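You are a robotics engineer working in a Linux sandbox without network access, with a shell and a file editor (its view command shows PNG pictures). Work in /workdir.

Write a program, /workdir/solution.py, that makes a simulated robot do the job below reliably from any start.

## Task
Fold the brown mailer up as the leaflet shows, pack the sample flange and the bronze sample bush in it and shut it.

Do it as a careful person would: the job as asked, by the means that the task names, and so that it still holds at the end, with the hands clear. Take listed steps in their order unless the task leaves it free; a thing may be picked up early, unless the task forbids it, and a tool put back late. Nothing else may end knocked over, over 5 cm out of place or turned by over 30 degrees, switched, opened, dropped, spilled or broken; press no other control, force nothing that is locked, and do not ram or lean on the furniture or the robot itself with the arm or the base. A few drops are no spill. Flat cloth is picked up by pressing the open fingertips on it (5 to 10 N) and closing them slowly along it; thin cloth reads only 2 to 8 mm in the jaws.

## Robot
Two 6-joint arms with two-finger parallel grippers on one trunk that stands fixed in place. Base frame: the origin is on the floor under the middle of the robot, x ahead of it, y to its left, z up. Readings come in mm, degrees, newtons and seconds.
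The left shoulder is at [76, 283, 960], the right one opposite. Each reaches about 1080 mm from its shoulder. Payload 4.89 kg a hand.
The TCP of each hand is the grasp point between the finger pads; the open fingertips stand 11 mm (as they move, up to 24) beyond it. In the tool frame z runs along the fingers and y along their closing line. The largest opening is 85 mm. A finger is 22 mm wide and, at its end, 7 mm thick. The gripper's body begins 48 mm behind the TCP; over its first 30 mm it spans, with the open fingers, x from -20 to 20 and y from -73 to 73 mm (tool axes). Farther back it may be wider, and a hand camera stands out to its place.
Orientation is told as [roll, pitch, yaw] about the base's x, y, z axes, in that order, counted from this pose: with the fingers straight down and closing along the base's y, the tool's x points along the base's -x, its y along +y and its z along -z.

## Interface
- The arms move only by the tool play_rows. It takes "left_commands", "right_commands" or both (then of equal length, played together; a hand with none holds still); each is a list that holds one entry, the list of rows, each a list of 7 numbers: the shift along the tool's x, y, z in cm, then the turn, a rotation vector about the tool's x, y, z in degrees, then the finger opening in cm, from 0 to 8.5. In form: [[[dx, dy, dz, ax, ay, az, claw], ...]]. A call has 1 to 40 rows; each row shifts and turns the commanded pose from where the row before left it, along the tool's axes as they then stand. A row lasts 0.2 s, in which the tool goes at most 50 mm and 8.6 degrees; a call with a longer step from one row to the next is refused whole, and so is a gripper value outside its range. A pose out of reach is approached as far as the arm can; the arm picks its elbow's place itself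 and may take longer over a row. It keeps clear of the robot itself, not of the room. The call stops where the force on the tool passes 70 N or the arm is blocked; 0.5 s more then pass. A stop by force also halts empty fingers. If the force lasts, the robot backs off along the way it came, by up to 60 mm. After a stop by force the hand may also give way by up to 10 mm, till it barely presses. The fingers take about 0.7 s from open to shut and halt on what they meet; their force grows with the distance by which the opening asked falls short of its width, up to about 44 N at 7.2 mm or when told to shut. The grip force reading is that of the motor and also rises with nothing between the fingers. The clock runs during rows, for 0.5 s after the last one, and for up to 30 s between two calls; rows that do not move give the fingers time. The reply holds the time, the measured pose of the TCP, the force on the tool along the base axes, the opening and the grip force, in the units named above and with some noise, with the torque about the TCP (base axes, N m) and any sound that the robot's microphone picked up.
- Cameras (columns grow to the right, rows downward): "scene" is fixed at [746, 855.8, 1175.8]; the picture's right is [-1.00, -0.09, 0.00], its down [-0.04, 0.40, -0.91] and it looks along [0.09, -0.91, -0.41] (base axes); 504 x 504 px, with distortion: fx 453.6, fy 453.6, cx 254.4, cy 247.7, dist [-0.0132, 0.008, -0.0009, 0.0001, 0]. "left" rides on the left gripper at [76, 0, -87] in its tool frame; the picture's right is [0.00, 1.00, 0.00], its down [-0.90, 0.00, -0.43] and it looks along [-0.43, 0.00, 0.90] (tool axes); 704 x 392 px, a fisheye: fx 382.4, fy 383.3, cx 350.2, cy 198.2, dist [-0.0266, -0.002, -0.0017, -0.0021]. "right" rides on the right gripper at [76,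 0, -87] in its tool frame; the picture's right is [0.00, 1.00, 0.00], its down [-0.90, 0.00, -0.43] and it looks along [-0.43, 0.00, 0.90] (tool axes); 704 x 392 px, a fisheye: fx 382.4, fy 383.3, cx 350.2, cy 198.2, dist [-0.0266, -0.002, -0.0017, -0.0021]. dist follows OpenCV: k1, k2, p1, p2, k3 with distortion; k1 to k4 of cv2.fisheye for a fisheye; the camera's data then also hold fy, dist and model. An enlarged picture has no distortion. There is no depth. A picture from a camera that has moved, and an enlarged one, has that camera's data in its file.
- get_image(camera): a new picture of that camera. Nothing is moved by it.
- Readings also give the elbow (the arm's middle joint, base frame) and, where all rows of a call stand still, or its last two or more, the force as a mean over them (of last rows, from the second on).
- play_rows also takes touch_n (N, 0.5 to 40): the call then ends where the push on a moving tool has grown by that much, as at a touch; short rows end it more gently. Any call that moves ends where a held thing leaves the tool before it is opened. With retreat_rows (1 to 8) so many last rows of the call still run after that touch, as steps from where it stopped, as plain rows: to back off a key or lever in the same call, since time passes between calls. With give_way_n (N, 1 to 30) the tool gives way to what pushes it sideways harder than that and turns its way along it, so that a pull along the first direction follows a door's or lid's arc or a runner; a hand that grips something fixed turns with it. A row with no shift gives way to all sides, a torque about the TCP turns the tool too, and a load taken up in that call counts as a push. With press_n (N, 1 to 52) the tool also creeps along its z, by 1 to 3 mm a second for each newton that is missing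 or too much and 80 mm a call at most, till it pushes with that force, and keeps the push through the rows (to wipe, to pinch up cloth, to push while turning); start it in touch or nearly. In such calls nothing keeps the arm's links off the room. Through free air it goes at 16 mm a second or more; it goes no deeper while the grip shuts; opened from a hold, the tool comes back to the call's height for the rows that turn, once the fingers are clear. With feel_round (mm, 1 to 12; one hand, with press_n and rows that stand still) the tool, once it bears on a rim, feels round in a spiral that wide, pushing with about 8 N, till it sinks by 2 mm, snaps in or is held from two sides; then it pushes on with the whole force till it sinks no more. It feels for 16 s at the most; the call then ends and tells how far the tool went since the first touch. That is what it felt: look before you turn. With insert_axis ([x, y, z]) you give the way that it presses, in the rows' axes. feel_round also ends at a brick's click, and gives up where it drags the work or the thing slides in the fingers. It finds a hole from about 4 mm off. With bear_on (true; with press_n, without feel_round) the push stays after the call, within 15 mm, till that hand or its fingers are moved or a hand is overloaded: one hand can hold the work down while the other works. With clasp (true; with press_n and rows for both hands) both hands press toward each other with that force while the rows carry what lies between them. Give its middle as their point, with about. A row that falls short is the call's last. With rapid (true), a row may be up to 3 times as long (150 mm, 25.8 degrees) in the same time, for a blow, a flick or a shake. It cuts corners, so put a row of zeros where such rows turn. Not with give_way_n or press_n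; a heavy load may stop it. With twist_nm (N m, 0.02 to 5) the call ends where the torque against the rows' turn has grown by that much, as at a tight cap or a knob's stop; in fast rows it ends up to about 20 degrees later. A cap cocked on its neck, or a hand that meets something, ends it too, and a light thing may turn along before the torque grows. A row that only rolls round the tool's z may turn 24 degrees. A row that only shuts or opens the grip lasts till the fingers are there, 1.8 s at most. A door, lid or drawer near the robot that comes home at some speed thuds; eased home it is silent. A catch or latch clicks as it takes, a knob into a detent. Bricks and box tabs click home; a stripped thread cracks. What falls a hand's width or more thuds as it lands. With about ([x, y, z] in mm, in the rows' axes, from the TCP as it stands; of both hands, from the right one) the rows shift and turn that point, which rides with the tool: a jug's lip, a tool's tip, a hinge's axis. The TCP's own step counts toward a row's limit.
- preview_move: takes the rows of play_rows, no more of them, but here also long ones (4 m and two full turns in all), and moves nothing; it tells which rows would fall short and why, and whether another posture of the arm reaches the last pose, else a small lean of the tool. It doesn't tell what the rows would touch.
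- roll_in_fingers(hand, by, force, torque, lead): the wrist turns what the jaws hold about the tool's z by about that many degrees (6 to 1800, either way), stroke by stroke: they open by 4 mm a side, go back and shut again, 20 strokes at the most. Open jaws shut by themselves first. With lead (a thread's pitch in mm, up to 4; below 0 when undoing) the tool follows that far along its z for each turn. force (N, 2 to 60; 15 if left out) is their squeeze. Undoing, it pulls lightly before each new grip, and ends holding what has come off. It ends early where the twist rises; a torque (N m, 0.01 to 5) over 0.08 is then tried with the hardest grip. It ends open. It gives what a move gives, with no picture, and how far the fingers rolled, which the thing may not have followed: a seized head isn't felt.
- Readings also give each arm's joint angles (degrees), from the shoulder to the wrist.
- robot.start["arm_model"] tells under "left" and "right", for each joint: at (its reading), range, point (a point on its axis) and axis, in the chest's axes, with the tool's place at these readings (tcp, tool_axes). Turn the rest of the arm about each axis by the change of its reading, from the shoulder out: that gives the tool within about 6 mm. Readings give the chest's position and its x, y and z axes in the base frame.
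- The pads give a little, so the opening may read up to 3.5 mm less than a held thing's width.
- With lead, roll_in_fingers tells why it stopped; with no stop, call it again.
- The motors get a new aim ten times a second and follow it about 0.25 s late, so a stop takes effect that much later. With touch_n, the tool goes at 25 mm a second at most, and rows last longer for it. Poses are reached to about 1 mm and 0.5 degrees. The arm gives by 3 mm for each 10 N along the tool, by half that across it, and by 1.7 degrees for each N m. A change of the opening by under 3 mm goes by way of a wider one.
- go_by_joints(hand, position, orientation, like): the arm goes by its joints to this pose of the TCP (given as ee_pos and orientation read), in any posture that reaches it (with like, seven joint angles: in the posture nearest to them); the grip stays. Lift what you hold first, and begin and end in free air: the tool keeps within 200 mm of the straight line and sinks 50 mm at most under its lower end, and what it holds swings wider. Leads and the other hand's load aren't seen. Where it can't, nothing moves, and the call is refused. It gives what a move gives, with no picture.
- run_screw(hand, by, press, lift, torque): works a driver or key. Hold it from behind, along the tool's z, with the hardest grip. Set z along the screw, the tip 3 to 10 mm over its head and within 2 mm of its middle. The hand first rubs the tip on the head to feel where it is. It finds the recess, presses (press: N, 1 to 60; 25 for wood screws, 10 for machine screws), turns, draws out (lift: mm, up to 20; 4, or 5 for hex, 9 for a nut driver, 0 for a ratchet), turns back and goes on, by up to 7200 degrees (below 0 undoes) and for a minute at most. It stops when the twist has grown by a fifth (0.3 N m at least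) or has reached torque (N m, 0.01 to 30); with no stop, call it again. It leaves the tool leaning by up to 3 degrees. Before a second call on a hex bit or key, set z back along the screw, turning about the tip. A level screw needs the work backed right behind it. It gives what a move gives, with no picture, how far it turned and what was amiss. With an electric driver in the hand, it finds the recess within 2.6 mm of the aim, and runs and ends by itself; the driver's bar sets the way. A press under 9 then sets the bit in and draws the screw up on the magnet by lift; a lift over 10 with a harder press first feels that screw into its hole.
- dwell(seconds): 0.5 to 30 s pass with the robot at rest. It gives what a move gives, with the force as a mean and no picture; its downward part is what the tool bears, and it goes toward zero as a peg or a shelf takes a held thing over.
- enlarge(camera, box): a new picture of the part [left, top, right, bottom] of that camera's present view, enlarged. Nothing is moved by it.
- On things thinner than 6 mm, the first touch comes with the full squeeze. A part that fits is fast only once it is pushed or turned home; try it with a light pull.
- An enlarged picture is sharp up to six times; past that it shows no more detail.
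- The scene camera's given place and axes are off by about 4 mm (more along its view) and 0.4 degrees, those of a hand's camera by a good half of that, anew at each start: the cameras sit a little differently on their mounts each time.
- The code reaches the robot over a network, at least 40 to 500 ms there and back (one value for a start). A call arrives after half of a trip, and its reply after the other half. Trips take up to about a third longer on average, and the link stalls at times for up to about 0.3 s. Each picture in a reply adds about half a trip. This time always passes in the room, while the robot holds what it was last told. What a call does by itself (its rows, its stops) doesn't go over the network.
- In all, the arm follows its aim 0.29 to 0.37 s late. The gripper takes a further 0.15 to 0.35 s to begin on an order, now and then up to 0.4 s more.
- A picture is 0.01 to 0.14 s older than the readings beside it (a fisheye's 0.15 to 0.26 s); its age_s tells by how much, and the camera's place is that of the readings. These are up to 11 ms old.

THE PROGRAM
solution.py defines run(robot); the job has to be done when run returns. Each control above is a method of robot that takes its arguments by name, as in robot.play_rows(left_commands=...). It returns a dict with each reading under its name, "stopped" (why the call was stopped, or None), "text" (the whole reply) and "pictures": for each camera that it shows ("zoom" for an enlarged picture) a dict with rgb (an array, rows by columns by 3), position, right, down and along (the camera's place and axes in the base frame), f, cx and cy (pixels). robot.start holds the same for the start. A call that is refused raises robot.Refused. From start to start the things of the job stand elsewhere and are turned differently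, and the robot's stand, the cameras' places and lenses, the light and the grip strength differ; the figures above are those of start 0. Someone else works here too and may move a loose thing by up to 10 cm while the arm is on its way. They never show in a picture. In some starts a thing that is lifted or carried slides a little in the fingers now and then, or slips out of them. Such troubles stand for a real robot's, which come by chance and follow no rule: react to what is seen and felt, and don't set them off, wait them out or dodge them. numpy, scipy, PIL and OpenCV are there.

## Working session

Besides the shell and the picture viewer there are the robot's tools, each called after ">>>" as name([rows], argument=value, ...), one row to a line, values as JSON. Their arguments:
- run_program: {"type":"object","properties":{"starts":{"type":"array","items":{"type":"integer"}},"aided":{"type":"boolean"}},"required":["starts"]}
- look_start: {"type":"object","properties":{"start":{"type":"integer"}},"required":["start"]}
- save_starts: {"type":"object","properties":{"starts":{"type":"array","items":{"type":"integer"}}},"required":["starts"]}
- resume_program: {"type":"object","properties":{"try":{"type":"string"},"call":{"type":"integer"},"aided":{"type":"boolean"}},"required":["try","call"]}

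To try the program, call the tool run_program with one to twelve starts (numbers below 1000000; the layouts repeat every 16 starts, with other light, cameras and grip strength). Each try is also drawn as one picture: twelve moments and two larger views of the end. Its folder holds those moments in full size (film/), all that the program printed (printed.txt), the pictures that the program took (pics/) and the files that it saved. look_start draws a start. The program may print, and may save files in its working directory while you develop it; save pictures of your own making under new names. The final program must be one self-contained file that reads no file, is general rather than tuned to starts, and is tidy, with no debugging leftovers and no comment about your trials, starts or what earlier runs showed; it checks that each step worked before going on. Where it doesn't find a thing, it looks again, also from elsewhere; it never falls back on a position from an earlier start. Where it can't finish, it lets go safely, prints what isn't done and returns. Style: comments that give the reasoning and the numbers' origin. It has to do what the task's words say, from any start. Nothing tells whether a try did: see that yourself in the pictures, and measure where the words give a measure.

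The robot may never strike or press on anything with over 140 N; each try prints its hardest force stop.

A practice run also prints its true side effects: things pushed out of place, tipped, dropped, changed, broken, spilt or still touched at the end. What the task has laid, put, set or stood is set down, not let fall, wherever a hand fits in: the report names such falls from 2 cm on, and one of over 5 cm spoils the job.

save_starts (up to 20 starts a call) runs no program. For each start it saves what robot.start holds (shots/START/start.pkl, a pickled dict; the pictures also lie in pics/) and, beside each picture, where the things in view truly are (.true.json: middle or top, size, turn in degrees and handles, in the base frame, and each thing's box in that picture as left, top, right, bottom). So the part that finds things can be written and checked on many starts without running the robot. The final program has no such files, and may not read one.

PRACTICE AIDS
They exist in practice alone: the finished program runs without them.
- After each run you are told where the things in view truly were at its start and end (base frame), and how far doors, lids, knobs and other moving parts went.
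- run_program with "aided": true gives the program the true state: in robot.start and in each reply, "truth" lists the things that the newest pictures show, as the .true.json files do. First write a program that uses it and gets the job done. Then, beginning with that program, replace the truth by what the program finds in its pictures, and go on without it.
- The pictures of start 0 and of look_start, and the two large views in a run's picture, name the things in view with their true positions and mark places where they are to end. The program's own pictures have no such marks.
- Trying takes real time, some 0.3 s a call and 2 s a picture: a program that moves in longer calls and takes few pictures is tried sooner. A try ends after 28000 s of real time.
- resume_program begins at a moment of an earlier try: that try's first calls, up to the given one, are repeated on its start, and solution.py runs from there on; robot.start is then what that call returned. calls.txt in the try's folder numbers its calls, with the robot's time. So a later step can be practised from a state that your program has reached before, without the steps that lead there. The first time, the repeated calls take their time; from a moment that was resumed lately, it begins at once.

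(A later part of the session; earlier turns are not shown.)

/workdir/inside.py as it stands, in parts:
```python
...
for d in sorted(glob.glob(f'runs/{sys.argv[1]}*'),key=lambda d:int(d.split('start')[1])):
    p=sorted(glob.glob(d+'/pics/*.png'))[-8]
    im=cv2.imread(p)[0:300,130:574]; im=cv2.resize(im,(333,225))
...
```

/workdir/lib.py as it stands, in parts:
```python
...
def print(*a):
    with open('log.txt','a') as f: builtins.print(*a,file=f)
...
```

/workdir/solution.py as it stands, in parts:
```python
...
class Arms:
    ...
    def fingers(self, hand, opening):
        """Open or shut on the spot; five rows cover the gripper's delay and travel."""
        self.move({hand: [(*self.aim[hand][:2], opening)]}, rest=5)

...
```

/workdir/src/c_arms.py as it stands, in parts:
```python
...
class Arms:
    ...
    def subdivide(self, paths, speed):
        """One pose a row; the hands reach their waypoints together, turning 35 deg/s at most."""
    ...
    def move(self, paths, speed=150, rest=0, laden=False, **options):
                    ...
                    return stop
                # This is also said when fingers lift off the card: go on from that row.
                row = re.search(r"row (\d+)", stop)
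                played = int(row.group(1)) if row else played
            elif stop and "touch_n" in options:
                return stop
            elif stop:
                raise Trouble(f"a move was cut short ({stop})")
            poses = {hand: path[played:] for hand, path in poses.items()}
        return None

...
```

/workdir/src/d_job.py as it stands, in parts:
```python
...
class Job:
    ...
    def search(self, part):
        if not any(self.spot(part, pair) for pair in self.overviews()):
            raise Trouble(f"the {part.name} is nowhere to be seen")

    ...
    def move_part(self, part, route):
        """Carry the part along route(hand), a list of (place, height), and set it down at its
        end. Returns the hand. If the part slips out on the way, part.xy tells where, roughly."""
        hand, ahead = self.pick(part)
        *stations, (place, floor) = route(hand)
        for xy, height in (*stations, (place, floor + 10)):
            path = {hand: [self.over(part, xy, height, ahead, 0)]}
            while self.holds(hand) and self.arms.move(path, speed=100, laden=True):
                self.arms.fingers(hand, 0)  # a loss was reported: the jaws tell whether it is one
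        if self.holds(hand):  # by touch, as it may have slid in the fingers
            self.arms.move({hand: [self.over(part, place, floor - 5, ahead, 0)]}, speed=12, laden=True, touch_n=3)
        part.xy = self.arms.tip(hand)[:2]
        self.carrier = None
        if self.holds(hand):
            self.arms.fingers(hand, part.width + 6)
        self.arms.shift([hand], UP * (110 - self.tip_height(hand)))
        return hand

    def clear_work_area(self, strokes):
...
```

>>> run_program(starts=[43], aided=true)

```text
start 43: the program ran to its end; ended at 90 s after 43 calls; force stops 0; side effects: none; picture: runs/040_start43/film.png
truly, at the start (base frame, mm): brown mailer middle [740.0, -12.0, 741.0], turned -88.0 degrees; sample flange middle [878.0, -214.0, 748.0], turned -1.0 degrees; brown mailer inside top [744.0, -12.0, 743.0], turned -88.0 degrees; bronze sample bush middle [758.0, 258.0, 748.0], turned 38.0 degrees; brown mailer right inner wall middle [748.0, -203.0, 741.0], turned to -0.0 degrees (shut 90.0, open 0.0); brown mailer right front ear middle [664.0, -128.0, 741.0], turned to -0.0 degrees (shut 90.0, open 0.0); brown mailer right wall top middle [746.0, -170.0, 741.0], turned to -0.0 degrees (shut 90.0, open 0.0); brown mailer right outer wall middle [745.0, -136.0, 741.0], turned to -0.0 degrees (shut 90.0, open 0.0); brown mailer left inner wall middle [733.0, 178.0, 741.0], turned to -0.0 degrees (shut 90.0, open 0.0); brown mailer left wall top middle [734.0, 145.0, 741.0], turned to -0.0 degrees (shut 90.0, open 0.0); brown mailer left front ear middle [656.0, 97.0, 741.0], turned to -0.0 degrees (shut 90.0, open 0.0); brown mailer left outer wall middle [736.0, 112.0, 741.0], turned to -0.0 degrees (shut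 90.0, open 0.0); brown mailer right back ear middle [825.0, -122.0, 741.0], turned to 0.0 degrees (shut 90.0, open 0.0); brown mailer front wall middle [659.0, -15.0, 741.0], turned to 0.0 degrees (shut 90.0, open 0.0); brown mailer left back ear middle [817.0, 103.0, 741.0], turned to 0.0 degrees (shut 90.0, open 0.0)
truly, at the end (base frame, mm): brown mailer middle [660.0, -1.0, 742.0], turned -90.0 degrees; sample flange middle [828.0, -324.0, 748.0], turned -1.0 degrees; brown mailer inside top [664.0, -1.0, 743.0], turned -90.0 degrees; bronze sample bush middle [757.0, 315.0, 748.0], turned 41.0 degrees; brown mailer left inner wall middle [658.0, 189.0, 742.0], turned to -0.0 degrees (shut 90.0, open 0.0); brown mailer right inner wall middle [661.0, -192.0, 742.0], turned to -0.0 degrees (shut 90.0, open 0.0); brown mailer right wall top middle [661.0, -159.0, 742.0], turned to 0.5 degrees (shut 90.0, open 0.0); brown mailer left wall top middle [659.0, 157.0, 742.0], turned to 0.6 degrees (shut 90.0, open 0.0); brown mailer right outer wall middle [661.0, -125.0, 741.0], turned to -0.0 degrees (shut 90.0, open 0.0); brown mailer left outer wall middle [659.0, 123.0, 741.0], turned to -0.0 degrees (shut 90.0, open 0.0); brown mailer right front ear middle [580.0, -114.0, 742.0], turned to 0.1 degrees (shut 90.0, open 0.0); brown mailer left front ear middle [578.0, 111.0, 742.0], turned to 0.0 degrees (shut 90.0, open 0.0); brown mailer right back ear middle [741.0, -113.0, 742.0], turned to 0.1 degrees (shut 90.0, open 0.0); brown mailer left back ear middle [740.0, 112.0, 742.0], turned to 0.0 degrees (shut 90.0, open 0.0); brown mailer front wall middle [578.0, -2.0, 742.0], turned to 0.1 degrees (shut 90.0, open 0.0); brown mailer left lid wing middle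 [822.0, 104.0, 742.0], turned to 0.0 degrees (shut 90.0, open 0.0)
truly, parts that move: brown mailer right inner wall turns from 90 (shut) to 0 (open) degrees: -0 at the start, -0 to -0 on the way, -0 at the end; brown mailer right front ear turns from 90 (shut) to 0 (open) degrees: -0 at the start, -0 to 0.1 on the way, 0.1 at the end; brown mailer right wall top turns from 90 (shut) to 0 (open) degrees: -0 at the start, -0 to 0.5 on the way, 0.5 at the end; brown mailer right outer wall turns from 90 (shut) to 0 (open) degrees: -0 at the start, -0 to -0 on the way, -0 at the end; brown mailer left inner wall turns from 90 (shut) to 0 (open) degrees: -0 at the start, -0 to -0 on the way, -0 at the end; brown mailer left wall top turns from 90 (shut) to 0 (open) degrees: -0 at the start, -0 to 0.6 on the way, 0.6 at the end; brown mailer left front ear turns from 90 (shut) to 0 (open) degrees: -0 at the start, -0 to -0 on the way, 0 at the end; brown mailer left outer wall turns from 90 (shut) to 0 (open) degrees: -0 at the start, -0 to -0 on the way, -0 at the end
```

```bash
cd /workdir && cut -c1-200 runs/040_start43/log.txt | head -40
```

```text
1 survey:573 t2 x=740 y=-12 turn=2 flange=878,-214,748,0 bush=758,258,748,0 
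  3 fit n=537 741.4,-11.5,2.3 ERR 1.4,0.5,0.3
  disc steel 0.97 882,-215 3.9,-0.9
8 pick:692 t15 R o26.9  
9 move_part:707 t16 R o26.9 flange=879,-215,758,0 
10 move_part:707 t19 R o26.9 flange=829,-323,761,1 
11 move_part:707 t20 R o26.9 flange=828,-324,757,0 
12 move_part:710 t22 R e1,0,6 F-0.1,0.0,1.6 o26.9 flange=830,-324,749,0 row 6 (right hand): the force on the tool changed b
  17 fit n=563 741.5,-11.5,2.2 ERR 1.5,0.5,0.2
  disc bronze 0.63 761,262 3.1,3.7
22 pick:692 t43 L o37.4 bush=757,262,748,0 
23 move_part:707 t44 L o37.4 bush=757,262,761,0 
24 move_part:707 t46 L o37.4 bush=756,316,760,1 
25 move_part:707 t47 L o37.4  
26 move_part:710 t50 L e0,0,5 o37.4 bush=756,315,749,0 row 7 (left hand): the force on the tool changed by
  31 fit n=536 741.4,-11.5,2.2 ERR 1.4,0.5,0.2
33 drag:797 t69 L e4,-2,-5 F1.6,1.3,10.4 R e3,1,-5 F1.9,-2.3,9.1 x=665 y=-1 
34 drag:798 t71 L e0,-3,-4 R e0,2,-4 x=663 
35 survey:573 t74 L e-4,5,0  
  37 fit n=330 665.2,-0.9,1.0 ERR 2.2,0.1,-0.0
38 drag:793 t80 R e2,0,-4  
39 drag:797 t84 L e4,-2,-5 F2.7,1.4,7.6 R e4,0,-4 F3.0,-2.2,7.6 x=661 turn=0 
40 drag:798 t86 L e0,-1,-5 R e-1,0,-4 F1.3,-0.2,0.9  
  43 fit n=332 661.7,-0.8,0.6 ERR 1.7,0.2,0.6
```

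```bash
cd /workdir && head -17 runs/040_start43/calls.txt | tr '\n' ';'; ls runs/039_start43 runs/039_start43/pics runs/039_start43/film
```

```text
1 2.2 s play_rows;2 2.7 s get_image;3 3.3 s get_image;4 8.1 s play_rows;5 8.5 s get_image;6 11.0 s play_rows;7 13.1 s play_rows;8 15.3 s play_rows;9 16.5 s play_rows;10 18.9 s play_rows;11 20.2 s play_rows;12 22.4 s play_rows;13 25.2 s play_rows;14 27.1 s play_rows;15 30.3 s play_rows;16 30.7 s get_image;17 31.4 s get_image;runs/039_start43:
calls.txt
film
film.png
pics
printed.txt
solution.py

runs/039_start43/film:
00_0s.png
01_0s.png
02_8s.png
03_8s.png
04_16s.png
05_16s.png
06_21s.png
07_21s.png
08_28s.png
09_28s.png
10_29s.png
11_29s.png

runs/039_start43/pics:
000_left.json
000_left.png
000_right.json
000_right.png
000_scene.json
000_scene.png
002_left.json
002_left.png
003_right.json
003_right.png
006_right.json
006_right.png
```

View /workdir/runs/039_start43/film.png

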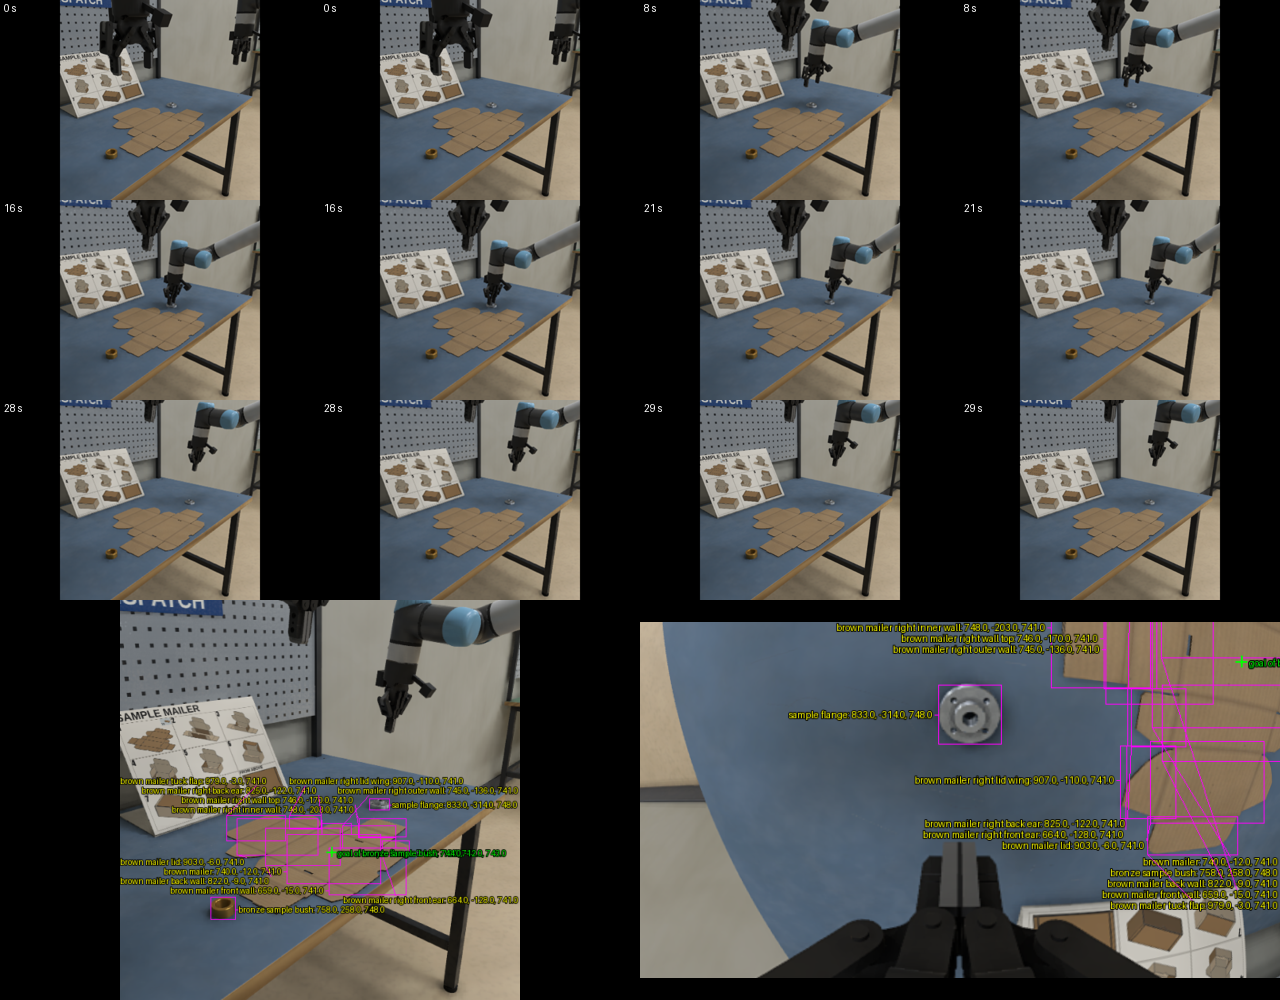

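```bash
cd /workdir && cat > x.py <<'EOF'
def dev(robot):
    r=robot.start
    print(r['t'],r['right_ee_pos'],r['right_opening'],r['left_ee_pos'],r.get('stopped'),[l for l in r['text'].split('\n') if not l.startswith(('t:','left','right','chest','truth'))],[t['centre'] for t in r.get('truth',[]) if 'flange' in t['name']])
EOF
./B x.py
```

```text
1310 solution.py
```

>>> resume_program(try="039_start43", call=10, aided=true)

```text
start 43: the program ran to its end; ended at 19 s after 0 calls; force stops 0; side effects: none; picture: runs/041_start43/film.png
truly, at the start (base frame, mm): brown mailer middle [740.0, -12.0, 741.0], turned -88.0 degrees; sample flange middle [878.0, -214.0, 748.0], turned -1.0 degrees; brown mailer inside top [744.0, -12.0, 743.0], turned -88.0 degrees; bronze sample bush middle [758.0, 258.0, 748.0], turned 38.0 degrees; brown mailer right inner wall middle [748.0, -203.0, 741.0], turned to -0.0 degrees (shut 90.0, open 0.0); brown mailer right front ear middle [664.0, -128.0, 741.0], turned to -0.0 degrees (shut 90.0, open 0.0); brown mailer right wall top middle [746.0, -170.0, 741.0], turned to -0.0 degrees (shut 90.0, open 0.0); brown mailer right outer wall middle [745.0, -136.0, 741.0], turned to -0.0 degrees (shut 90.0, open 0.0); brown mailer left inner wall middle [733.0, 178.0, 741.0], turned to -0.0 degrees (shut 90.0, open 0.0); brown mailer left wall top middle [734.0, 145.0, 741.0], turned to -0.0 degrees (shut 90.0, open 0.0); brown mailer left front ear middle [656.0, 97.0, 741.0], turned to -0.0 degrees (shut 90.0, open 0.0); brown mailer left outer wall middle [736.0, 112.0, 741.0], turned to -0.0 degrees (shut 90.0, open 0.0); brown mailer right back ear middle [825.0, -122.0, 741.0], turned to 0.0 degrees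 (shut 90.0, open 0.0); brown mailer front wall middle [659.0, -15.0, 741.0], turned to 0.0 degrees (shut 90.0, open 0.0); brown mailer left back ear middle [817.0, 103.0, 741.0], turned to 0.0 degrees (shut 90.0, open 0.0)
truly, at the end (base frame, mm): brown mailer middle [740.0, -12.0, 741.0], turned -88.0 degrees; sample flange middle [833.0, -314.0, 748.0], turned -1.0 degrees; brown mailer inside top [744.0, -12.0, 743.0], turned -88.0 degrees; bronze sample bush middle [758.0, 258.0, 748.0], turned 38.0 degrees; brown mailer right inner wall middle [748.0, -203.0, 741.0], turned to -0.0 degrees (shut 90.0, open 0.0); brown mailer right wall top middle [746.0, -170.0, 741.0], turned to -0.0 degrees (shut 90.0, open 0.0); brown mailer right back ear middle [825.0, -122.0, 741.0], turned to 0.0 degrees (shut 90.0, open 0.0); brown mailer right outer wall middle [745.0, -136.0, 741.0], turned to -0.0 degrees (shut 90.0, open 0.0); brown mailer right lid wing middle [907.0, -110.0, 741.0], turned to 0.0 degrees (shut 90.0, open 0.0); brown mailer right front ear middle [664.0, -128.0, 741.0], turned to -0.0 degrees (shut 90.0, open 0.0); brown mailer back wall middle [822.0, -9.0, 741.0], turned to -0.0 degrees (shut 90.0, open 0.0); brown mailer lid middle [903.0, -6.0, 741.0], turned to -0.0 degrees (shut 90.0, open 0.0); brown mailer front wall middle [659.0, -15.0, 741.0], turned to 0.0 degrees (shut 90.0, open 0.0); brown mailer tuck flap middle [979.0, -3.0, 741.0], turned to -0.0 degrees (shut 90.0, open 0.0); brown mailer left inner wall middle [733.0, 178.0, 741.0], turned to -0.0 degrees (shut 90.0, open 0.0); brown mailer left front ear middle [656.0, 97.0, 741.0], turned to -0.0 degrees (shut 90.0, open 0.0)
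truly, parts that move: brown mailer right inner wall turns from 90 (shut) to 0 (open) degrees: -0 at the start, -0 to -0 on the way, -0 at the end; brown mailer right front ear turns from 90 (shut) to 0 (open) degrees: -0 at the start, -0 to -0 on the way, -0 at the end; brown mailer right wall top turns from 90 (shut) to 0 (open) degrees: -0 at the start, -0 to -0 on the way, -0 at the end; brown mailer right outer wall turns from 90 (shut) to 0 (open) degrees: -0 at the start, -0 to -0 on the way, -0 at the end; brown mailer left inner wall turns from 90 (shut) to 0 (open) degrees: -0 at the start, -0 to -0 on the way, -0 at the end; brown mailer left wall top turns from 90 (shut) to 0 (open) degrees: -0 at the start, -0 to -0 on the way, -0 at the end; brown mailer left front ear turns from 90 (shut) to 0 (open) degrees: -0 at the start, -0 to -0 on the way, -0 at the end; brown mailer left outer wall turns from 90 (shut) to 0 (open) degrees: -0 at the start, -0 to -0 on the way, -0 at the end
19.2 [828.3, -323.7, 788.8] 0.3 [640.1, 199.3, 1109.2] None [] [[833.0, -314.0, 748.0]]
```

>>> resume_program(try="039_start43", call=11, aided=true)

```text
start 43: the program ran to its end; ended at 21 s after 0 calls; force stops 0; side effects: none; picture: runs/042_start43/film.png
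truly, at the start (base frame, mm): brown mailer middle [740.0, -12.0, 741.0], turned -88.0 degrees; sample flange middle [878.0, -214.0, 748.0], turned -1.0 degrees; brown mailer inside top [744.0, -12.0, 743.0], turned -88.0 degrees; bronze sample bush middle [758.0, 258.0, 748.0], turned 38.0 degrees; brown mailer right inner wall middle [748.0, -203.0, 741.0], turned to -0.0 degrees (shut 90.0, open 0.0); brown mailer right front ear middle [664.0, -128.0, 741.0], turned to -0.0 degrees (shut 90.0, open 0.0); brown mailer right wall top middle [746.0, -170.0, 741.0], turned to -0.0 degrees (shut 90.0, open 0.0); brown mailer right outer wall middle [745.0, -136.0, 741.0], turned to -0.0 degrees (shut 90.0, open 0.0); brown mailer left inner wall middle [733.0, 178.0, 741.0], turned to -0.0 degrees (shut 90.0, open 0.0); brown mailer left wall top middle [734.0, 145.0, 741.0], turned to -0.0 degrees (shut 90.0, open 0.0); brown mailer left front ear middle [656.0, 97.0, 741.0], turned to -0.0 degrees (shut 90.0, open 0.0); brown mailer left outer wall middle [736.0, 112.0, 741.0], turned to -0.0 degrees (shut 90.0, open 0.0); brown mailer right back ear middle [825.0, -122.0, 741.0], turned to 0.0 degrees (shut 90.0, open 0.0); brown mailer front wall middle [659.0, -15.0, 741.0], turned to 0.0 degrees (shut 90.0, open 0.0); brown mailer left back ear middle [817.0, 103.0, 741.0], turned to 0.0 degrees (shut 90.0, open 0.0)
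truly, at the end (base frame, mm): brown mailer middle [740.0, -12.0, 741.0], turned -88.0 degrees; sample flange middle [833.0, -314.0, 748.0], turned -1.0 degrees; brown mailer inside top [744.0, -12.0, 743.0], turned -88.0 degrees; bronze sample bush middle [758.0, 258.0, 748.0], turned 38.0 degrees; brown mailer right inner wall middle [748.0, -203.0, 741.0], turned to -0.0 degrees (shut 90.0, open 0.0); brown mailer right wall top middle [746.0, -170.0, 741.0], turned to -0.0 degrees (shut 90.0, open 0.0); brown mailer right back ear middle [825.0, -122.0, 741.0], turned to 0.0 degrees (shut 90.0, open 0.0); brown mailer right outer wall middle [745.0, -136.0, 741.0], turned to -0.0 degrees (shut 90.0, open 0.0); brown mailer right lid wing middle [907.0, -110.0, 741.0], turned to 0.0 degrees (shut 90.0, open 0.0); brown mailer right front ear middle [664.0, -128.0, 741.0], turned to -0.0 degrees (shut 90.0, open 0.0); brown mailer back wall middle [822.0, -9.0, 741.0], turned to -0.0 degrees (shut 90.0, open 0.0); brown mailer lid middle [903.0, -6.0, 741.0], turned to -0.0 degrees (shut 90.0, open 0.0); brown mailer front wall middle [659.0, -15.0, 741.0], turned to 0.0 degrees (shut 90.0, open 0.0); brown mailer tuck flap middle [979.0, -3.0, 741.0], turned to -0.0 degrees (shut 90.0, open 0.0); brown mailer left inner wall middle [733.0, 178.0, 741.0], turned to -0.0 degrees (shut 90.0, open 0.0); brown mailer left front ear middle [656.0, 97.0, 741.0], turned to -0.0 degrees (shut 90.0, open 0.0)
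truly, parts that move: brown mailer right inner wall turns from 90 (shut) to 0 (open) degrees: -0 at the start, -0 to -0 on the way, -0 at the end; brown mailer right front ear turns from 90 (shut) to 0 (open) degrees: -0 at the start, -0 to -0 on the way, -0 at the end; brown mailer right wall top turns from 90 (shut) to 0 (open) degrees: -0 at the start, -0 to -0 on the way, -0 at the end; brown mailer right outer wall turns from 90 (shut) to 0 (open) degrees: -0 at the start, -0 to -0 on the way, -0 at the end; brown mailer left inner wall turns from 90 (shut) to 0 (open) degrees: -0 at the start, -0 to -0 on the way, -0 at the end; brown mailer left wall top turns from 90 (shut) to 0 (open) degrees: -0 at the start, -0 to -0 on the way, -0 at the end; brown mailer left front ear turns from 90 (shut) to 0 (open) degrees: -0 at the start, -0 to -0 on the way, -0 at the end; brown mailer left outer wall turns from 90 (shut) to 0 (open) degrees: -0 at the start, -0 to -0 on the way, -0 at the end
20.3 [828.8, -324.0, 787.9] 0.3 [641.0, 198.9, 1108.4] stopped in row 1 (right hand): the held thing left the tool; the commanded pose is now the measured one ['stopped in row 1 (right hand): the held thing left the tool; the commanded pose is now the measured one'] [[833.0, -314.0, 748.0]]
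```

```bash
cd /workdir && python3 - <<'EOF'
s=open('src/c_arms.py').read()
s=s.replace("""            poses = {hand: path[played:] for hand, path in poses.items()}
""","""            # A stopped arm is behind its last row, so the step to the next one may need dividing.
            poses = self.subdivide({hand: path[played:] for hand, path in poses.items()}, speed)
""")
open('src/c_arms.py','w').write(s)
import glob,re
for d in sorted(glob.glob('runs/03[89]*')):
    seq=''.join(p.split('_')[-1][0] for p in sorted(glob.glob(d+'/pics/*.png'))[3:])
    c=[l.split() for l in open(d+'/calls.txt')]
    ts=[float(x[1]) for x in c if x[3]=='get_image']
    m=re.search('lllrrr(l+)(r+)',seq)
    if m: print(d[9:],[round(ts[i]-ts[i-1]) for i in range(m.start(1),m.end(1))],[round(ts[i]-ts[i-1]) for i in range(m.start(2),m.end(2))],seq[m.end(2):])
EOF
grep -h "meas F" runs/03[14]*/log.txt | tr '\n' ' ' | sed 's/meas//g' | cut -c1-1500
```

```text
start32 [41, 8, 22, 7, 11, 8, 46] [62, 46] lrrrlllrlrllll
start33 [44, 8, 22, 7, 11, 8, 47] [65, 48] lrrrlllrlrllll
start34 [39, 8, 20, 6, 10, 10, 7, 45] [58, 45] lrrrlllrlrllll
start35 [38, 8, 20, 6, 10, 7, 45] [59, 45] lrrrlllrlrllll
start36 [39, 7, 20, 6, 11, 7, 44] [57, 44] lrrrlllrlrllll
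start37 [43, 9, 22, 8, 12, 8, 49] [67, 49] lrrrlllrlrllll
start38 [39, 7, 20, 6, 10, 10, 7, 44] [57, 44] lrrrlllrlrllll
start39 [42, 8, 21, 6, 11, 8, 47] [62, 47] lrrrlllrlrllll
start42 [41, 8, 21, 6, 10, 8, 46] [63, 46] lrrrlllrlrllll
start47 [41, 7, 22, 6, 10, 8, 45] [59, 46] lrrrlllrlrllll
start100008 [41, 7, 22, 6, 11, 7, 47] [61, 45] lrllrrrlllrlrllll
start250009 [40, 8, 21, 6, 11, 11, 8, 46] [62, 46] lrrrlllrlrllll
start40 [43, 7, 22, 7, 12, 8, 49] [64, 49] lrrrlllrlrllll
start400005 [46, 9, 23, 8, 12, 9, 50] [69, 51] lrrrrrlllrlrllll
start41 [44, 9, 22, 7, 12, 12, 8, 49] [70, 49] lrrrlllrlrllll
start44 [43, 7, 22, 7, 11, 9, 47] [65, 48] lrrrlllrlrllll
start45 [38, 8, 20, 6, 10, 7, 44] [58, 44] lrrrlllrlrllll
start46 [41, 8, 21, 6, 11, 8, 46] [62, 46] lrrrlllrlrllll
start555564 [42, 8, 22, 6, 11, 11, 8, 47] [65, 47] lrrrlllrlrllll
start777777 [40, 8, 21, 6, 10, 8, 46] [67, 46] lrrrlllrlrllll
start999998 [46, 10, 23, 8, 12, 9, 51] [71, 51] lrrrrrlllrlrllll
   F=85 c0.069 85.9    F=86 c0.059 86.1    F=87 c0.060 88.0    F=86 c0.055 86.0    F=86 c0.057 86.2    F=87 c0.051 88.1    F=91 c0.067 91.7    F=91 c0.060 90.8    F=89 c0.051 90.5    F=88 c0.062 88.3    F=88 c0.057 88.5    F=88 c0.041 88.4    F=85 c0.060 86.1    F=86 c0.055 86.2    F=90 c0.056 91.2    F=86 c0.054 86.0    F=86 c0.053 86.2    F=90 c0.062 91.2    F=91 c0.057 91.5    F=91 c0.055 91.7    F=90 c0.045 91.0    F=89 c0.070 89.6    F=89 c0.060 89.9    F=89 c0.048 89.8    F=89 c0.066 89.0    F=89 c0.060 89.3    F=89 c0.055 90.3    F=88 c0.066 88.5    F=88 c0.056 88.7    F=89 c0.055 89.8    F=86 c0.058 85.9    F=86 c0.056 86.1    F=88 c0.058 89.1    F=86 c0.053 86.4    F=86 c0.051 86.6    F=88 c0.041 89.3    F=85 c0.055 85.7    F=86 c0.048 85.8    F=88 c0.055 88.8 
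```

```bash
cd /workdir && python3 - <<'EOF'
s=open('src/d_job.py').read()
s=s.replace("""            self.arms.fingers(hand, part.width + 6)
""","""            self.arms.fingers(hand, part.width + 6)
        else:
            print(f"The {part.name} slipped out of the fingers; looking for it.")
""")
open('src/d_job.py','w').write(s)
EOF
./B final; awk 'length>120' solution.py | wc -l
```

```text
1208 solution.py
0
```

>>> run_program(starts=[43,59,75,1000,2002,3011,4004,5014,6007,7018,8013,9007])

```text
start 43: the program ran to its end; ended at 708 s after 282 calls; force stops 0; side effects: none; picture: runs/043_start43/film.png
truly, at the start (base frame, mm): brown mailer middle [740.0, -12.0, 741.0], turned -88.0 degrees; sample flange middle [878.0, -214.0, 748.0], turned -1.0 degrees; brown mailer inside top [744.0, -12.0, 743.0], turned -88.0 degrees; bronze sample bush middle [758.0, 258.0, 748.0], turned 38.0 degrees; brown mailer right inner wall middle [748.0, -203.0, 741.0], turned to -0.0 degrees (shut 90.0, open 0.0); brown mailer right front ear middle [664.0, -128.0, 741.0], turned to -0.0 degrees (shut 90.0, open 0.0); brown mailer right wall top middle [746.0, -170.0, 741.0], turned to -0.0 degrees (shut 90.0, open 0.0); brown mailer right outer wall middle [745.0, -136.0, 741.0], turned to -0.0 degrees (shut 90.0, open 0.0); brown mailer left inner wall middle [733.0, 178.0, 741.0], turned to -0.0 degrees (shut 90.0, open 0.0); brown mailer left wall top middle [734.0, 145.0, 741.0], turned to -0.0 degrees (shut 90.0, open 0.0); brown mailer left front ear middle [656.0, 97.0, 741.0], turned to -0.0 degrees (shut 90.0, open 0.0); brown mailer left outer wall middle [736.0, 112.0, 741.0], turned to -0.0 degrees (shut 90.0, open 0.0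); brown mailer right back ear middle [825.0, -122.0, 741.0], turned to 0.0 degrees (shut 90.0, open 0.0); brown mailer front wall middle [659.0, -15.0, 741.0], turned to 0.0 degrees (shut 90.0, open 0.0); brown mailer left back ear middle [817.0, 103.0, 741.0], turned to 0.0 degrees (shut 90.0, open 0.0)
truly, at the end (base frame, mm): brown mailer middle [697.0, 17.0, 741.0], turned -90.0 degrees; brown mailer left wall top middle [697.0, 107.0, 803.0], turned to 90.1 degrees (shut 90.0, open 0.0); brown mailer left outer wall middle [697.0, 110.0, 772.0], turned to 89.5 degrees (shut 90.0, open 0.0); brown mailer left lid wing middle [699.0, 99.0, 778.0], turned to 89.0 degrees (shut 90.0, open 0.0); brown mailer left inner wall middle [697.0, 103.0, 773.0], turned to 89.2 degrees (shut 90.0, open 0.0); brown mailer right wall top middle [696.0, -73.0, 802.0], turned to 92.5 degrees (shut 90.0, open 0.0); brown mailer lid middle [697.0, 17.0, 800.0], turned to 91.4 degrees (shut 90.0, open 0.0); brown mailer right outer wall middle [696.0, -77.0, 772.0], turned to 89.6 degrees (shut 90.0, open 0.0); brown mailer right lid wing middle [697.0, -65.0, 778.0], turned to 90.9 degrees (shut 90.0, open 0.0); brown mailer right inner wall middle [696.0, -70.0, 773.0], turned to 86.8 degrees (shut 90.0, open 0.0); brown mailer front wall middle [645.0, 17.0, 772.0], turned to 89.2 degrees (shut 90.0, open 0.0); brown mailer tuck flap middle [648.0, 17.0, 771.0], turned to 88.2 degrees (shut 90.0, open 0.0); brown mailer back wall middle [747.0, 16.0, 772.0], turned to 91.2 degrees (shut 90.0, open 0.0)
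truly, parts that move: brown mailer right inner wall turns from 90 (shut) to 0 (open) degrees: -0 at the start, -0 to 100.4 on the way, 86.8 at the end; brown mailer right front ear turns from 90 (shut) to 0 (open) degrees: -0 at the start, -48.8 to 160.2 on the way, 89.4 at the end; brown mailer right wall top turns from 90 (shut) to 0 (open) degrees: -0 at the start, -0.1 to 98.8 on the way, 92.5 at the end; brown mailer right outer wall turns from 90 (shut) to 0 (open) degrees: -0 at the start, -0.1 to 90.5 on the way, 89.6 at the end; brown mailer left inner wall turns from 90 (shut) to 0 (open) degrees: -0 at the start, -0 to 110.8 on the way, 89.2 at the end; brown mailer left wall top turns from 90 (shut) to 0 (open) degrees: -0 at the start, -0.2 to 96.8 on the way, 90.1 at the end; brown mailer left front ear turns from 90 (shut) to 0 (open) degrees: -0 at the start, -48.8 to 159.1 on the way, 89.4 at the end; brown mailer left outer wall turns from 90 (shut) to 0 (open) degrees: -0 at the start, -0.1 to 90.5 on the way, 89.5 at the end
The mailer is folded, packed and shut.

start 59: the program ran to its end; ended at 611 s after 288 calls; force stops 0; side effects: none; picture: runs/043_start59/film.png
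truly, at the start (base frame, mm): brown mailer middle [740.0, -13.0, 741.0], turned -88.0 degrees; sample flange middle [878.0, -215.0, 748.0], turned -1.0 degrees; brown mailer inside top [744.0, -12.0, 743.0], turned -88.0 degrees; bronze sample bush middle [758.0, 258.0, 748.0], turned 38.0 degrees; brown mailer right inner wall middle [747.0, -203.0, 741.0], turned to -0.0 degrees (shut 90.0, open 0.0); brown mailer right wall top middle [746.0, -170.0, 741.0], turned to -0.0 degrees (shut 90.0, open 0.0); brown mailer right front ear middle [664.0, -128.0, 741.0], turned to -0.0 degrees (shut 90.0, open 0.0); brown mailer right outer wall middle [745.0, -136.0, 741.0], turned to -0.0 degrees (shut 90.0, open 0.0); brown mailer left front ear middle [656.0, 97.0, 741.0], turned to -0.0 degrees (shut 90.0, open 0.0); brown mailer left inner wall middle [733.0, 178.0, 741.0], turned to -0.0 degrees (shut 90.0, open 0.0); brown mailer left wall top middle [734.0, 145.0, 741.0], turned to -0.0 degrees (shut 90.0, open 0.0); brown mailer left outer wall middle [736.0, 111.0, 741.0], turned to -0.0 degrees (shut 90.0, open 0.0); brown mailer right back ear middle [825.0, -122.0, 741.0], turned to 0.0 degrees (shut 90.0, open 0.0); brown mailer front wall middle [659.0, -16.0, 741.0], turned to 0.0 degrees (shut 90.0, open 0.0); brown mailer left back ear middle [817.0, 103.0, 741.0], turned to 0.0 degrees (shut 90.0, open 0.0); brown mailer right lid wing middle [907.0, -111.0, 741.0], turned to 0.0 degrees (shut 90.0, open 0.0)
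truly, at the end (base frame, mm): brown mailer left wall top middle [698.0, 110.0, 803.0], turned to 90.4 degrees (shut 90.0, open 0.0); brown mailer left outer wall middle [698.0, 113.0, 772.0], turned to 89.5 degrees (shut 90.0, open 0.0); brown mailer left lid wing middle [699.0, 101.0, 778.0], turned to 92.4 degrees (shut 90.0, open 0.0); brown mailer left inner wall middle [698.0, 106.0, 773.0], turned to 89.0 degrees (shut 90.0, open 0.0); brown mailer right wall top middle [695.0, -70.0, 802.0], turned to 91.8 degrees (shut 90.0, open 0.0); brown mailer lid middle [696.0, 20.0, 801.0], turned to 90.9 degrees (shut 90.0, open 0.0); brown mailer right outer wall middle [695.0, -74.0, 772.0], turned to 89.6 degrees (shut 90.0, open 0.0); brown mailer right lid wing middle [696.0, -62.0, 778.0], turned to 90.3 degrees (shut 90.0, open 0.0); brown mailer right inner wall middle [695.0, -67.0, 773.0], turned to 87.5 degrees (shut 90.0, open 0.0); brown mailer tuck flap middle [647.0, 21.0, 772.0], turned to 88.7 degrees (shut 90.0, open 0.0); brown mailer front wall middle [644.0, 21.0, 772.0], turned to 89.1 degrees (shut 90.0, open 0.0); brown mailer back wall middle [747.0, 19.0, 772.0], turned to 91.3 degrees (shut 90.0, open 0.0)
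truly, parts that move: brown mailer right inner wall turns from 90 (shut) to 0 (open) degrees: -0 at the start, -0 to 110.1 on the way, 87.5 at the end; brown mailer right wall top turns from 90 (shut) to 0 (open) degrees: -0 at the start, -0.2 to 98.9 on the way, 91.8 at the end; brown mailer right front ear turns from 90 (shut) to 0 (open) degrees: -0 at the start, -29.6 to 161.8 on the way, 89.4 at the end; brown mailer right outer wall turns from 90 (shut) to 0 (open) degrees: -0 at the start, -0.1 to 90.5 on the way, 89.6 at the end; brown mailer left front ear turns from 90 (shut) to 0 (open) degrees: -0 at the start, -29.6 to 159.4 on the way, 89.4 at the end; brown mailer left inner wall turns from 90 (shut) to 0 (open) degrees: -0 at the start, -0 to 110.2 on the way, 89 at the end; brown mailer left wall top turns from 90 (shut) to 0 (open) degrees: -0 at the start, -0.2 to 97.4 on the way, 90.4 at the end; brown mailer left outer wall turns from 90 (shut) to 0 (open) degrees: -0 at the start, -0.1 to 90.6 on the way, 89.5 at the end
The bush slipped out of the fingers; looking for it.
The mailer is folded, packed and shut.

start 75: the program ran to its end; ended at 631 s after 278 calls; force stops 0; side effects: none; picture: runs/043_start75/film.png
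truly, at the start (base frame, mm): brown mailer middle [740.0, -12.0, 741.0], turned -88.0 degrees; sample flange middle [878.0, -214.0, 748.0], turned -1.0 degrees; brown mailer inside top [744.0, -12.0, 743.0], turned -88.0 degrees; bronze sample bush middle [758.0, 258.0, 748.0], turned 38.0 degrees; brown mailer right inner wall middle [748.0, -203.0, 741.0], turned to -0.0 degrees (shut 90.0, open 0.0); brown mailer left inner wall middle [733.0, 178.0, 741.0], turned to -0.0 degrees (shut 90.0, open 0.0); brown mailer right wall top middle [746.0, -170.0, 741.0], turned to -0.0 degrees (shut 90.0, open 0.0); brown mailer left wall top middle [734.0, 145.0, 741.0], turned to -0.0 degrees (shut 90.0, open 0.0); brown mailer left front ear middle [656.0, 97.0, 741.0], turned to -0.0 degrees (shut 90.0, open 0.0); brown mailer right outer wall middle [745.0, -136.0, 741.0], turned to -0.0 degrees (shut 90.0, open 0.0); brown mailer left outer wall middle [736.0, 112.0, 741.0], turned to -0.0 degrees (shut 90.0, open 0.0); brown mailer right front ear middle [664.0, -128.0, 741.0], turned to -0.0 degrees (shut 90.0, open 0.0); brown mailer right back ear middle [825.0, -122.0, 741.0], turned to 0.0 degrees (shut 90.0, open 0.0); brown mailer left back ear middle [817.0, 103.0, 741.0], turned to 0.0 degrees (shut 90.0, open 0.0); brown mailer front wall middle [659.0, -15.0, 741.0], turned to 0.0 degrees (shut 90.0, open 0.0); brown mailer right lid wing middle [907.0, -110.0, 741.0], turned to 0.0 degrees (shut 90.0, open 0.0)
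truly, at the end (base frame, mm): brown mailer middle [697.0, 18.0, 741.0], turned -91.0 degrees; brown mailer left wall top middle [700.0, 109.0, 803.0], turned to 88.9 degrees (shut 90.0, open 0.0); brown mailer left outer wall middle [700.0, 112.0, 772.0], turned to 89.5 degrees (shut 90.0, open 0.0); brown mailer left lid wing middle [700.0, 99.0, 779.0], turned to 93.2 degrees (shut 90.0, open 0.0); brown mailer left inner wall middle [699.0, 105.0, 773.0], turned to 90.4 degrees (shut 90.0, open 0.0); brown mailer right wall top middle [695.0, -72.0, 802.0], turned to 91.6 degrees (shut 90.0, open 0.0); brown mailer lid middle [698.0, 18.0, 802.0], turned to 89.8 degrees (shut 90.0, open 0.0); brown mailer right outer wall middle [695.0, -75.0, 772.0], turned to 89.5 degrees (shut 90.0, open 0.0); brown mailer right lid wing middle [696.0, -64.0, 779.0], turned to 90.1 degrees (shut 90.0, open 0.0); brown mailer right inner wall middle [695.0, -68.0, 773.0], turned to 87.8 degrees (shut 90.0, open 0.0); brown mailer tuck flap middle [648.0, 20.0, 774.0], turned to 89.9 degrees (shut 90.0, open 0.0); brown mailer front wall middle [645.0, 20.0, 772.0], turned to 89.1 degrees (shut 90.0, open 0.0); brown mailer back wall middle [748.0, 17.0, 772.0], turned to 91.3 degrees (shut 90.0, open 0.0)
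truly, parts that move: brown mailer right inner wall turns from 90 (shut) to 0 (open) degrees: -0 at the start, -0 to 110.6 on the way, 87.8 at the end; brown mailer left inner wall turns from 90 (shut) to 0 (open) degrees: -0 at the start, -0 to 110.2 on the way, 90.4 at the end; brown mailer right wall top turns from 90 (shut) to 0 (open) degrees: -0 at the start, -0.2 to 99.1 on the way, 91.6 at the end; brown mailer left wall top turns from 90 (shut) to 0 (open) degrees: -0 at the start, -0.1 to 95.4 on the way, 88.9 at the end; brown mailer left front ear turns from 90 (shut) to 0 (open) degrees: -0 at the start, -27.9 to 159.4 on the way, 89.4 at the end; brown mailer right outer wall turns from 90 (shut) to 0 (open) degrees: -0 at the start, -0.1 to 90.5 on the way, 89.5 at the end; brown mailer left outer wall turns from 90 (shut) to 0 (open) degrees: -0 at the start, -0.1 to 90.6 on the way, 89.5 at the end; brown mailer right front ear turns from 90 (shut) to 0 (open) degrees: -0 at the start, -27.9 to 158.7 on the way, 89.4 at the end
The mailer is folded, packed and shut.

start 1000: the program ran to its end; ended at 597 s after 245 calls; force stops 0; side effects: none; picture: runs/043_start1000/film.png
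truly, at the start (base frame, mm): brown mailer middle [743.0, 71.0, 741.0], turned -80.0 degrees; sample flange middle [789.0, -343.0, 748.0], turned -136.0 degrees; brown mailer inside top [747.0, 72.0, 743.0], turned -80.0 degrees; bronze sample bush middle [839.0, 340.0, 748.0], turned 48.0 degrees; brown mailer left inner wall middle [711.0, 260.0, 741.0], turned to -0.0 degrees (shut 90.0, open 0.0); brown mailer left wall top middle [716.0, 227.0, 741.0], turned to -0.0 degrees (shut 90.0, open 0.0); brown mailer right inner wall middle [775.0, -117.0, 741.0], turned to -0.0 degrees (shut 90.0, open 0.0); brown mailer left front ear middle [645.0, 169.0, 741.0], turned to -0.0 degrees (shut 90.0, open 0.0); brown mailer left outer wall middle [722.0, 194.0, 741.0], turned to -0.0 degrees (shut 90.0, open 0.0); brown mailer right wall top middle [769.0, -84.0, 741.0], turned to -0.0 degrees (shut 90.0, open 0.0); brown mailer right front ear middle [682.0, -53.0, 741.0], turned to -0.0 degrees (shut 90.0, open 0.0); brown mailer right outer wall middle [764.0, -51.0, 741.0], turned to -0.0 degrees (shut 90.0, open 0.0); brown mailer left back ear middle [803.0, 196.0, 741.0], turned to 0.0 degrees (shut 90.0, open 0.0); brown mailer right back ear middle [841.0, -26.0, 741.0], turned to 0.0 degrees (shut 90.0, open 0.0); brown mailer front wall middle [662.0, 58.0, 741.0], turned to 0.0 degrees (shut 90.0, open 0.0); brown mailer left lid wing middle [886.0, 201.0, 741.0], turned to 0.0 degrees (shut 90.0, open 0.0)
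truly, at the end (base frame, mm): brown mailer left wall top middle [698.0, 110.0, 803.0], turned to 88.8 degrees (shut 90.0, open 0.0); brown mailer left outer wall middle [698.0, 113.0, 772.0], turned to 89.5 degrees (shut 90.0, open 0.0); brown mailer left lid wing middle [699.0, 101.0, 779.0], turned to 91.3 degrees (shut 90.0, open 0.0); brown mailer left inner wall middle [698.0, 106.0, 773.0], turned to 90.6 degrees (shut 90.0, open 0.0); brown mailer right wall top middle [695.0, -70.0, 802.0], turned to 92.1 degrees (shut 90.0, open 0.0); brown mailer lid middle [697.0, 20.0, 801.0], turned to 90.7 degrees (shut 90.0, open 0.0); brown mailer right outer wall middle [695.0, -74.0, 772.0], turned to 89.6 degrees (shut 90.0, open 0.0); brown mailer right lid wing middle [696.0, -62.0, 778.0], turned to 89.6 degrees (shut 90.0, open 0.0); brown mailer right inner wall middle [695.0, -67.0, 773.0], turned to 87.2 degrees (shut 90.0, open 0.0); brown mailer tuck flap middle [648.0, 20.0, 772.0], turned to 88.9 degrees (shut 90.0, open 0.0); brown mailer front wall middle [645.0, 21.0, 772.0], turned to 89.1 degrees (shut 90.0, open 0.0); brown mailer back wall middle [748.0, 19.0, 772.0], turned to 91.2 degrees (shut 90.0, open 0.0); leaflet middle [1095.0, -33.0, 873.0], turned -108.0 degrees
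truly, parts that move: brown mailer left inner wall turns from 90 (shut) to 0 (open) degrees: -0 at the start, -0 to 103.7 on the way, 90.6 at the end; brown mailer left wall top turns from 90 (shut) to 0 (open) degrees: -0 at the start, -0.2 to 94.2 on the way, 88.8 at the end; brown mailer right inner wall turns from 90 (shut) to 0 (open) degrees: -0 at the start, -0 to 111.3 on the way, 87.2 at the end; brown mailer left front ear turns from 90 (shut) to 0 (open) degrees: -0 at the start, -27.9 to 159.4 on the way, 89.4 at the end; brown mailer left outer wall turns from 90 (shut) to 0 (open) degrees: -0 at the start, -0 to 90.5 on the way, 89.5 at the end; brown mailer right wall top turns from 90 (shut) to 0 (open) degrees: -0 at the start, -0.1 to 99.1 on the way, 92.1 at the end; brown mailer right front ear turns from 90 (shut) to 0 (open) degrees: -0 at the start, -27.9 to 154.8 on the way, 89.4 at the end; brown mailer right outer wall turns from 90 (shut) to 0 (open) degrees: -0 at the start, -0.1 to 90.4 on the way, 89.6 at the end
The mailer is folded, packed and shut.

start 2002: the program ran to its end; ended at 623 s after 289 calls; force stops 0; side effects: none; picture: runs/043_start2002/film.png
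truly, at the start (base frame, mm): brown mailer middle [777.0, 37.0, 741.0], turned -120.0 degrees; sample flange middle [803.0, -275.0, 748.0], turned 114.0 degrees; brown mailer inside top [781.0, 35.0, 743.0], turned -120.0 degrees; bronze sample bush middle [897.0, 253.0, 748.0], turned 79.0 degrees; brown mailer right inner wall middle [682.0, -128.0, 741.0], turned to -0.0 degrees (shut 90.0, open 0.0); brown mailer right wall top middle [699.0, -100.0, 741.0], turned to -0.0 degrees (shut 90.0, open 0.0); brown mailer right outer wall middle [716.0, -70.0, 741.0], turned to -0.0 degrees (shut 90.0, open 0.0); brown mailer right front ear middle [651.0, -21.0, 741.0], turned to -0.0 degrees (shut 90.0, open 0.0); brown mailer right back ear middle [791.0, -100.0, 741.0], turned to 0.0 degrees (shut 90.0, open 0.0); brown mailer right lid wing middle [866.0, -134.0, 741.0], turned to 0.0 degrees (shut 90.0, open 0.0); brown mailer front wall middle [706.0, 78.0, 741.0], turned to 0.0 degrees (shut 90.0, open 0.0); brown mailer back wall middle [848.0, -4.0, 741.0], turned to -0.0 degrees (shut 90.0, open 0.0); brown mailer left front ear middle [763.0, 175.0, 741.0], turned to -0.0 degrees (shut 90.0, open 0.0); brown mailer lid middle [918.0, -43.0, 741.0], turned to -0.0 degrees (shut 90.0, open 0.0)
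truly, at the end (base frame, mm): brown mailer left wall top middle [699.0, 112.0, 803.0], turned to 89.1 degrees (shut 90.0, open 0.0); brown mailer left outer wall middle [699.0, 116.0, 772.0], turned to 89.5 degrees (shut 90.0, open 0.0); brown mailer left lid wing middle [700.0, 104.0, 778.0], turned to 89.4 degrees (shut 90.0, open 0.0); brown mailer left inner wall middle [699.0, 109.0, 773.0], turned to 90.2 degrees (shut 90.0, open 0.0); brown mailer right wall top middle [700.0, -68.0, 802.0], turned to 92.1 degrees (shut 90.0, open 0.0); brown mailer lid middle [700.0, 22.0, 801.0], turned to 91.0 degrees (shut 90.0, open 0.0); brown mailer right outer wall middle [700.0, -71.0, 772.0], turned to 89.6 degrees (shut 90.0, open 0.0); brown mailer right lid wing middle [701.0, -60.0, 778.0], turned to 89.0 degrees (shut 90.0, open 0.0); brown mailer right inner wall middle [700.0, -64.0, 773.0], turned to 87.2 degrees (shut 90.0, open 0.0); brown mailer front wall middle [648.0, 22.0, 772.0], turned to 89.1 degrees (shut 90.0, open 0.0); brown mailer back wall middle [750.0, 22.0, 772.0], turned to 91.2 degrees (shut 90.0, open 0.0)
truly, parts that move: brown mailer right inner wall turns from 90 (shut) to 0 (open) degrees: -0 at the start, -0 to 111.8 on the way, 87.2 at the end; brown mailer right wall top turns from 90 (shut) to 0 (open) degrees: -0 at the start, -0.2 to 98.8 on the way, 92.1 at the end; brown mailer right outer wall turns from 90 (shut) to 0 (open) degrees: -0 at the start, -0.1 to 90.5 on the way, 89.6 at the end; brown mailer right front ear turns from 90 (shut) to 0 (open) degrees: -0 at the start, -34.7 to 162.1 on the way, 89.4 at the end; brown mailer right back ear turns from 90 (shut) to 0 (open) degrees: 0 at the start, -27 to 160.6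 on the way, 89.5 at the end; brown mailer right lid wing turns from 90 (shut) to 0 (open) degrees: 0 at the start, -0.6 to 154 on the way, 89 at the end; brown mailer front wall turns from 90 (shut) to 0 (open) degrees: 0 at the start, -4.8 to 148.7 on the way, 89.1 at the end; brown mailer back wall turns from 90 (shut) to 0 (open) degrees: -0 at the start, -2.3 to 146.2 on the way, 91.2 at the end
The mailer is folded, packed and shut.

start 3011: the program ran to its end; ended at 569 s after 246 calls; force stops 0; side effects: none; picture: runs/043_start3011/film.png
truly, at the start (base frame, mm): brown mailer middle [726.0, -34.0, 741.0], turned -76.0 degrees; sample flange middle [876.0, -310.0, 748.0], turned 70.0 degrees; brown mailer inside top [730.0, -33.0, 743.0], turned -76.0 degrees; bronze sample bush middle [712.0, 354.0, 748.0], turned -71.0 degrees; brown mailer left front ear middle [621.0, 56.0, 741.0], turned to -0.0 degrees (shut 90.0, open 0.0); brown mailer left inner wall middle [681.0, 151.0, 741.0], turned to -0.0 degrees (shut 90.0, open 0.0); brown mailer left wall top middle [689.0, 119.0, 741.0], turned to -0.0 degrees (shut 90.0, open 0.0); brown mailer left outer wall middle [697.0, 86.0, 741.0], turned to -0.0 degrees (shut 90.0, open 0.0); brown mailer front wall middle [646.0, -54.0, 741.0], turned to 0.0 degrees (shut 90.0, open 0.0); brown mailer left back ear middle [778.0, 94.0, 741.0], turned to 0.0 degrees (shut 90.0, open 0.0); brown mailer right front ear middle [674.0, -163.0, 741.0], turned to -0.0 degrees (shut 90.0, open 0.0); brown mailer right outer wall middle [755.0, -155.0, 741.0], turned to -0.0 degrees (shut 90.0, open 0.0); brown mailer right wall top middle [763.0, -188.0, 741.0], turned to -0.0 degrees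 (shut 90.0, open 0.0); brown mailer back wall middle [806.0, -15.0, 741.0], turned to -0.0 degrees (shut 90.0, open 0.0); brown mailer right inner wall middle [771.0, -220.0, 741.0], turned to -0.0 degrees (shut 90.0, open 0.0); brown mailer left lid wing middle [859.0, 105.0, 741.0], turned to 0.0 degrees (shut 90.0, open 0.0)
truly, at the end (base frame, mm): brown mailer left wall top middle [702.0, 112.0, 803.0], turned to 88.9 degrees (shut 90.0, open 0.0); brown mailer left outer wall middle [702.0, 115.0, 772.0], turned to 89.5 degrees (shut 90.0, open 0.0); brown mailer left lid wing middle [702.0, 104.0, 778.0], turned to 90.8 degrees (shut 90.0, open 0.0); brown mailer left inner wall middle [702.0, 108.0, 773.0], turned to 90.4 degrees (shut 90.0, open 0.0); brown mailer right wall top middle [697.0, -68.0, 802.0], turned to 91.1 degrees (shut 90.0, open 0.0); brown mailer lid middle [699.0, 22.0, 801.0], turned to 90.8 degrees (shut 90.0, open 0.0); brown mailer right outer wall middle [697.0, -72.0, 772.0], turned to 89.5 degrees (shut 90.0, open 0.0); brown mailer right lid wing middle [698.0, -60.0, 778.0], turned to 90.0 degrees (shut 90.0, open 0.0); brown mailer right inner wall middle [697.0, -64.0, 773.0], turned to 88.2 degrees (shut 90.0, open 0.0); brown mailer tuck flap middle [650.0, 23.0, 772.0], turned to 88.8 degrees (shut 90.0, open 0.0); brown mailer front wall middle [647.0, 23.0, 772.0], turned to 89.1 degrees (shut 90.0, open 0.0); brown mailer back wall middle [750.0, 20.0, 772.0], turned to 91.2 degrees (shut 90.0, open 0.0)
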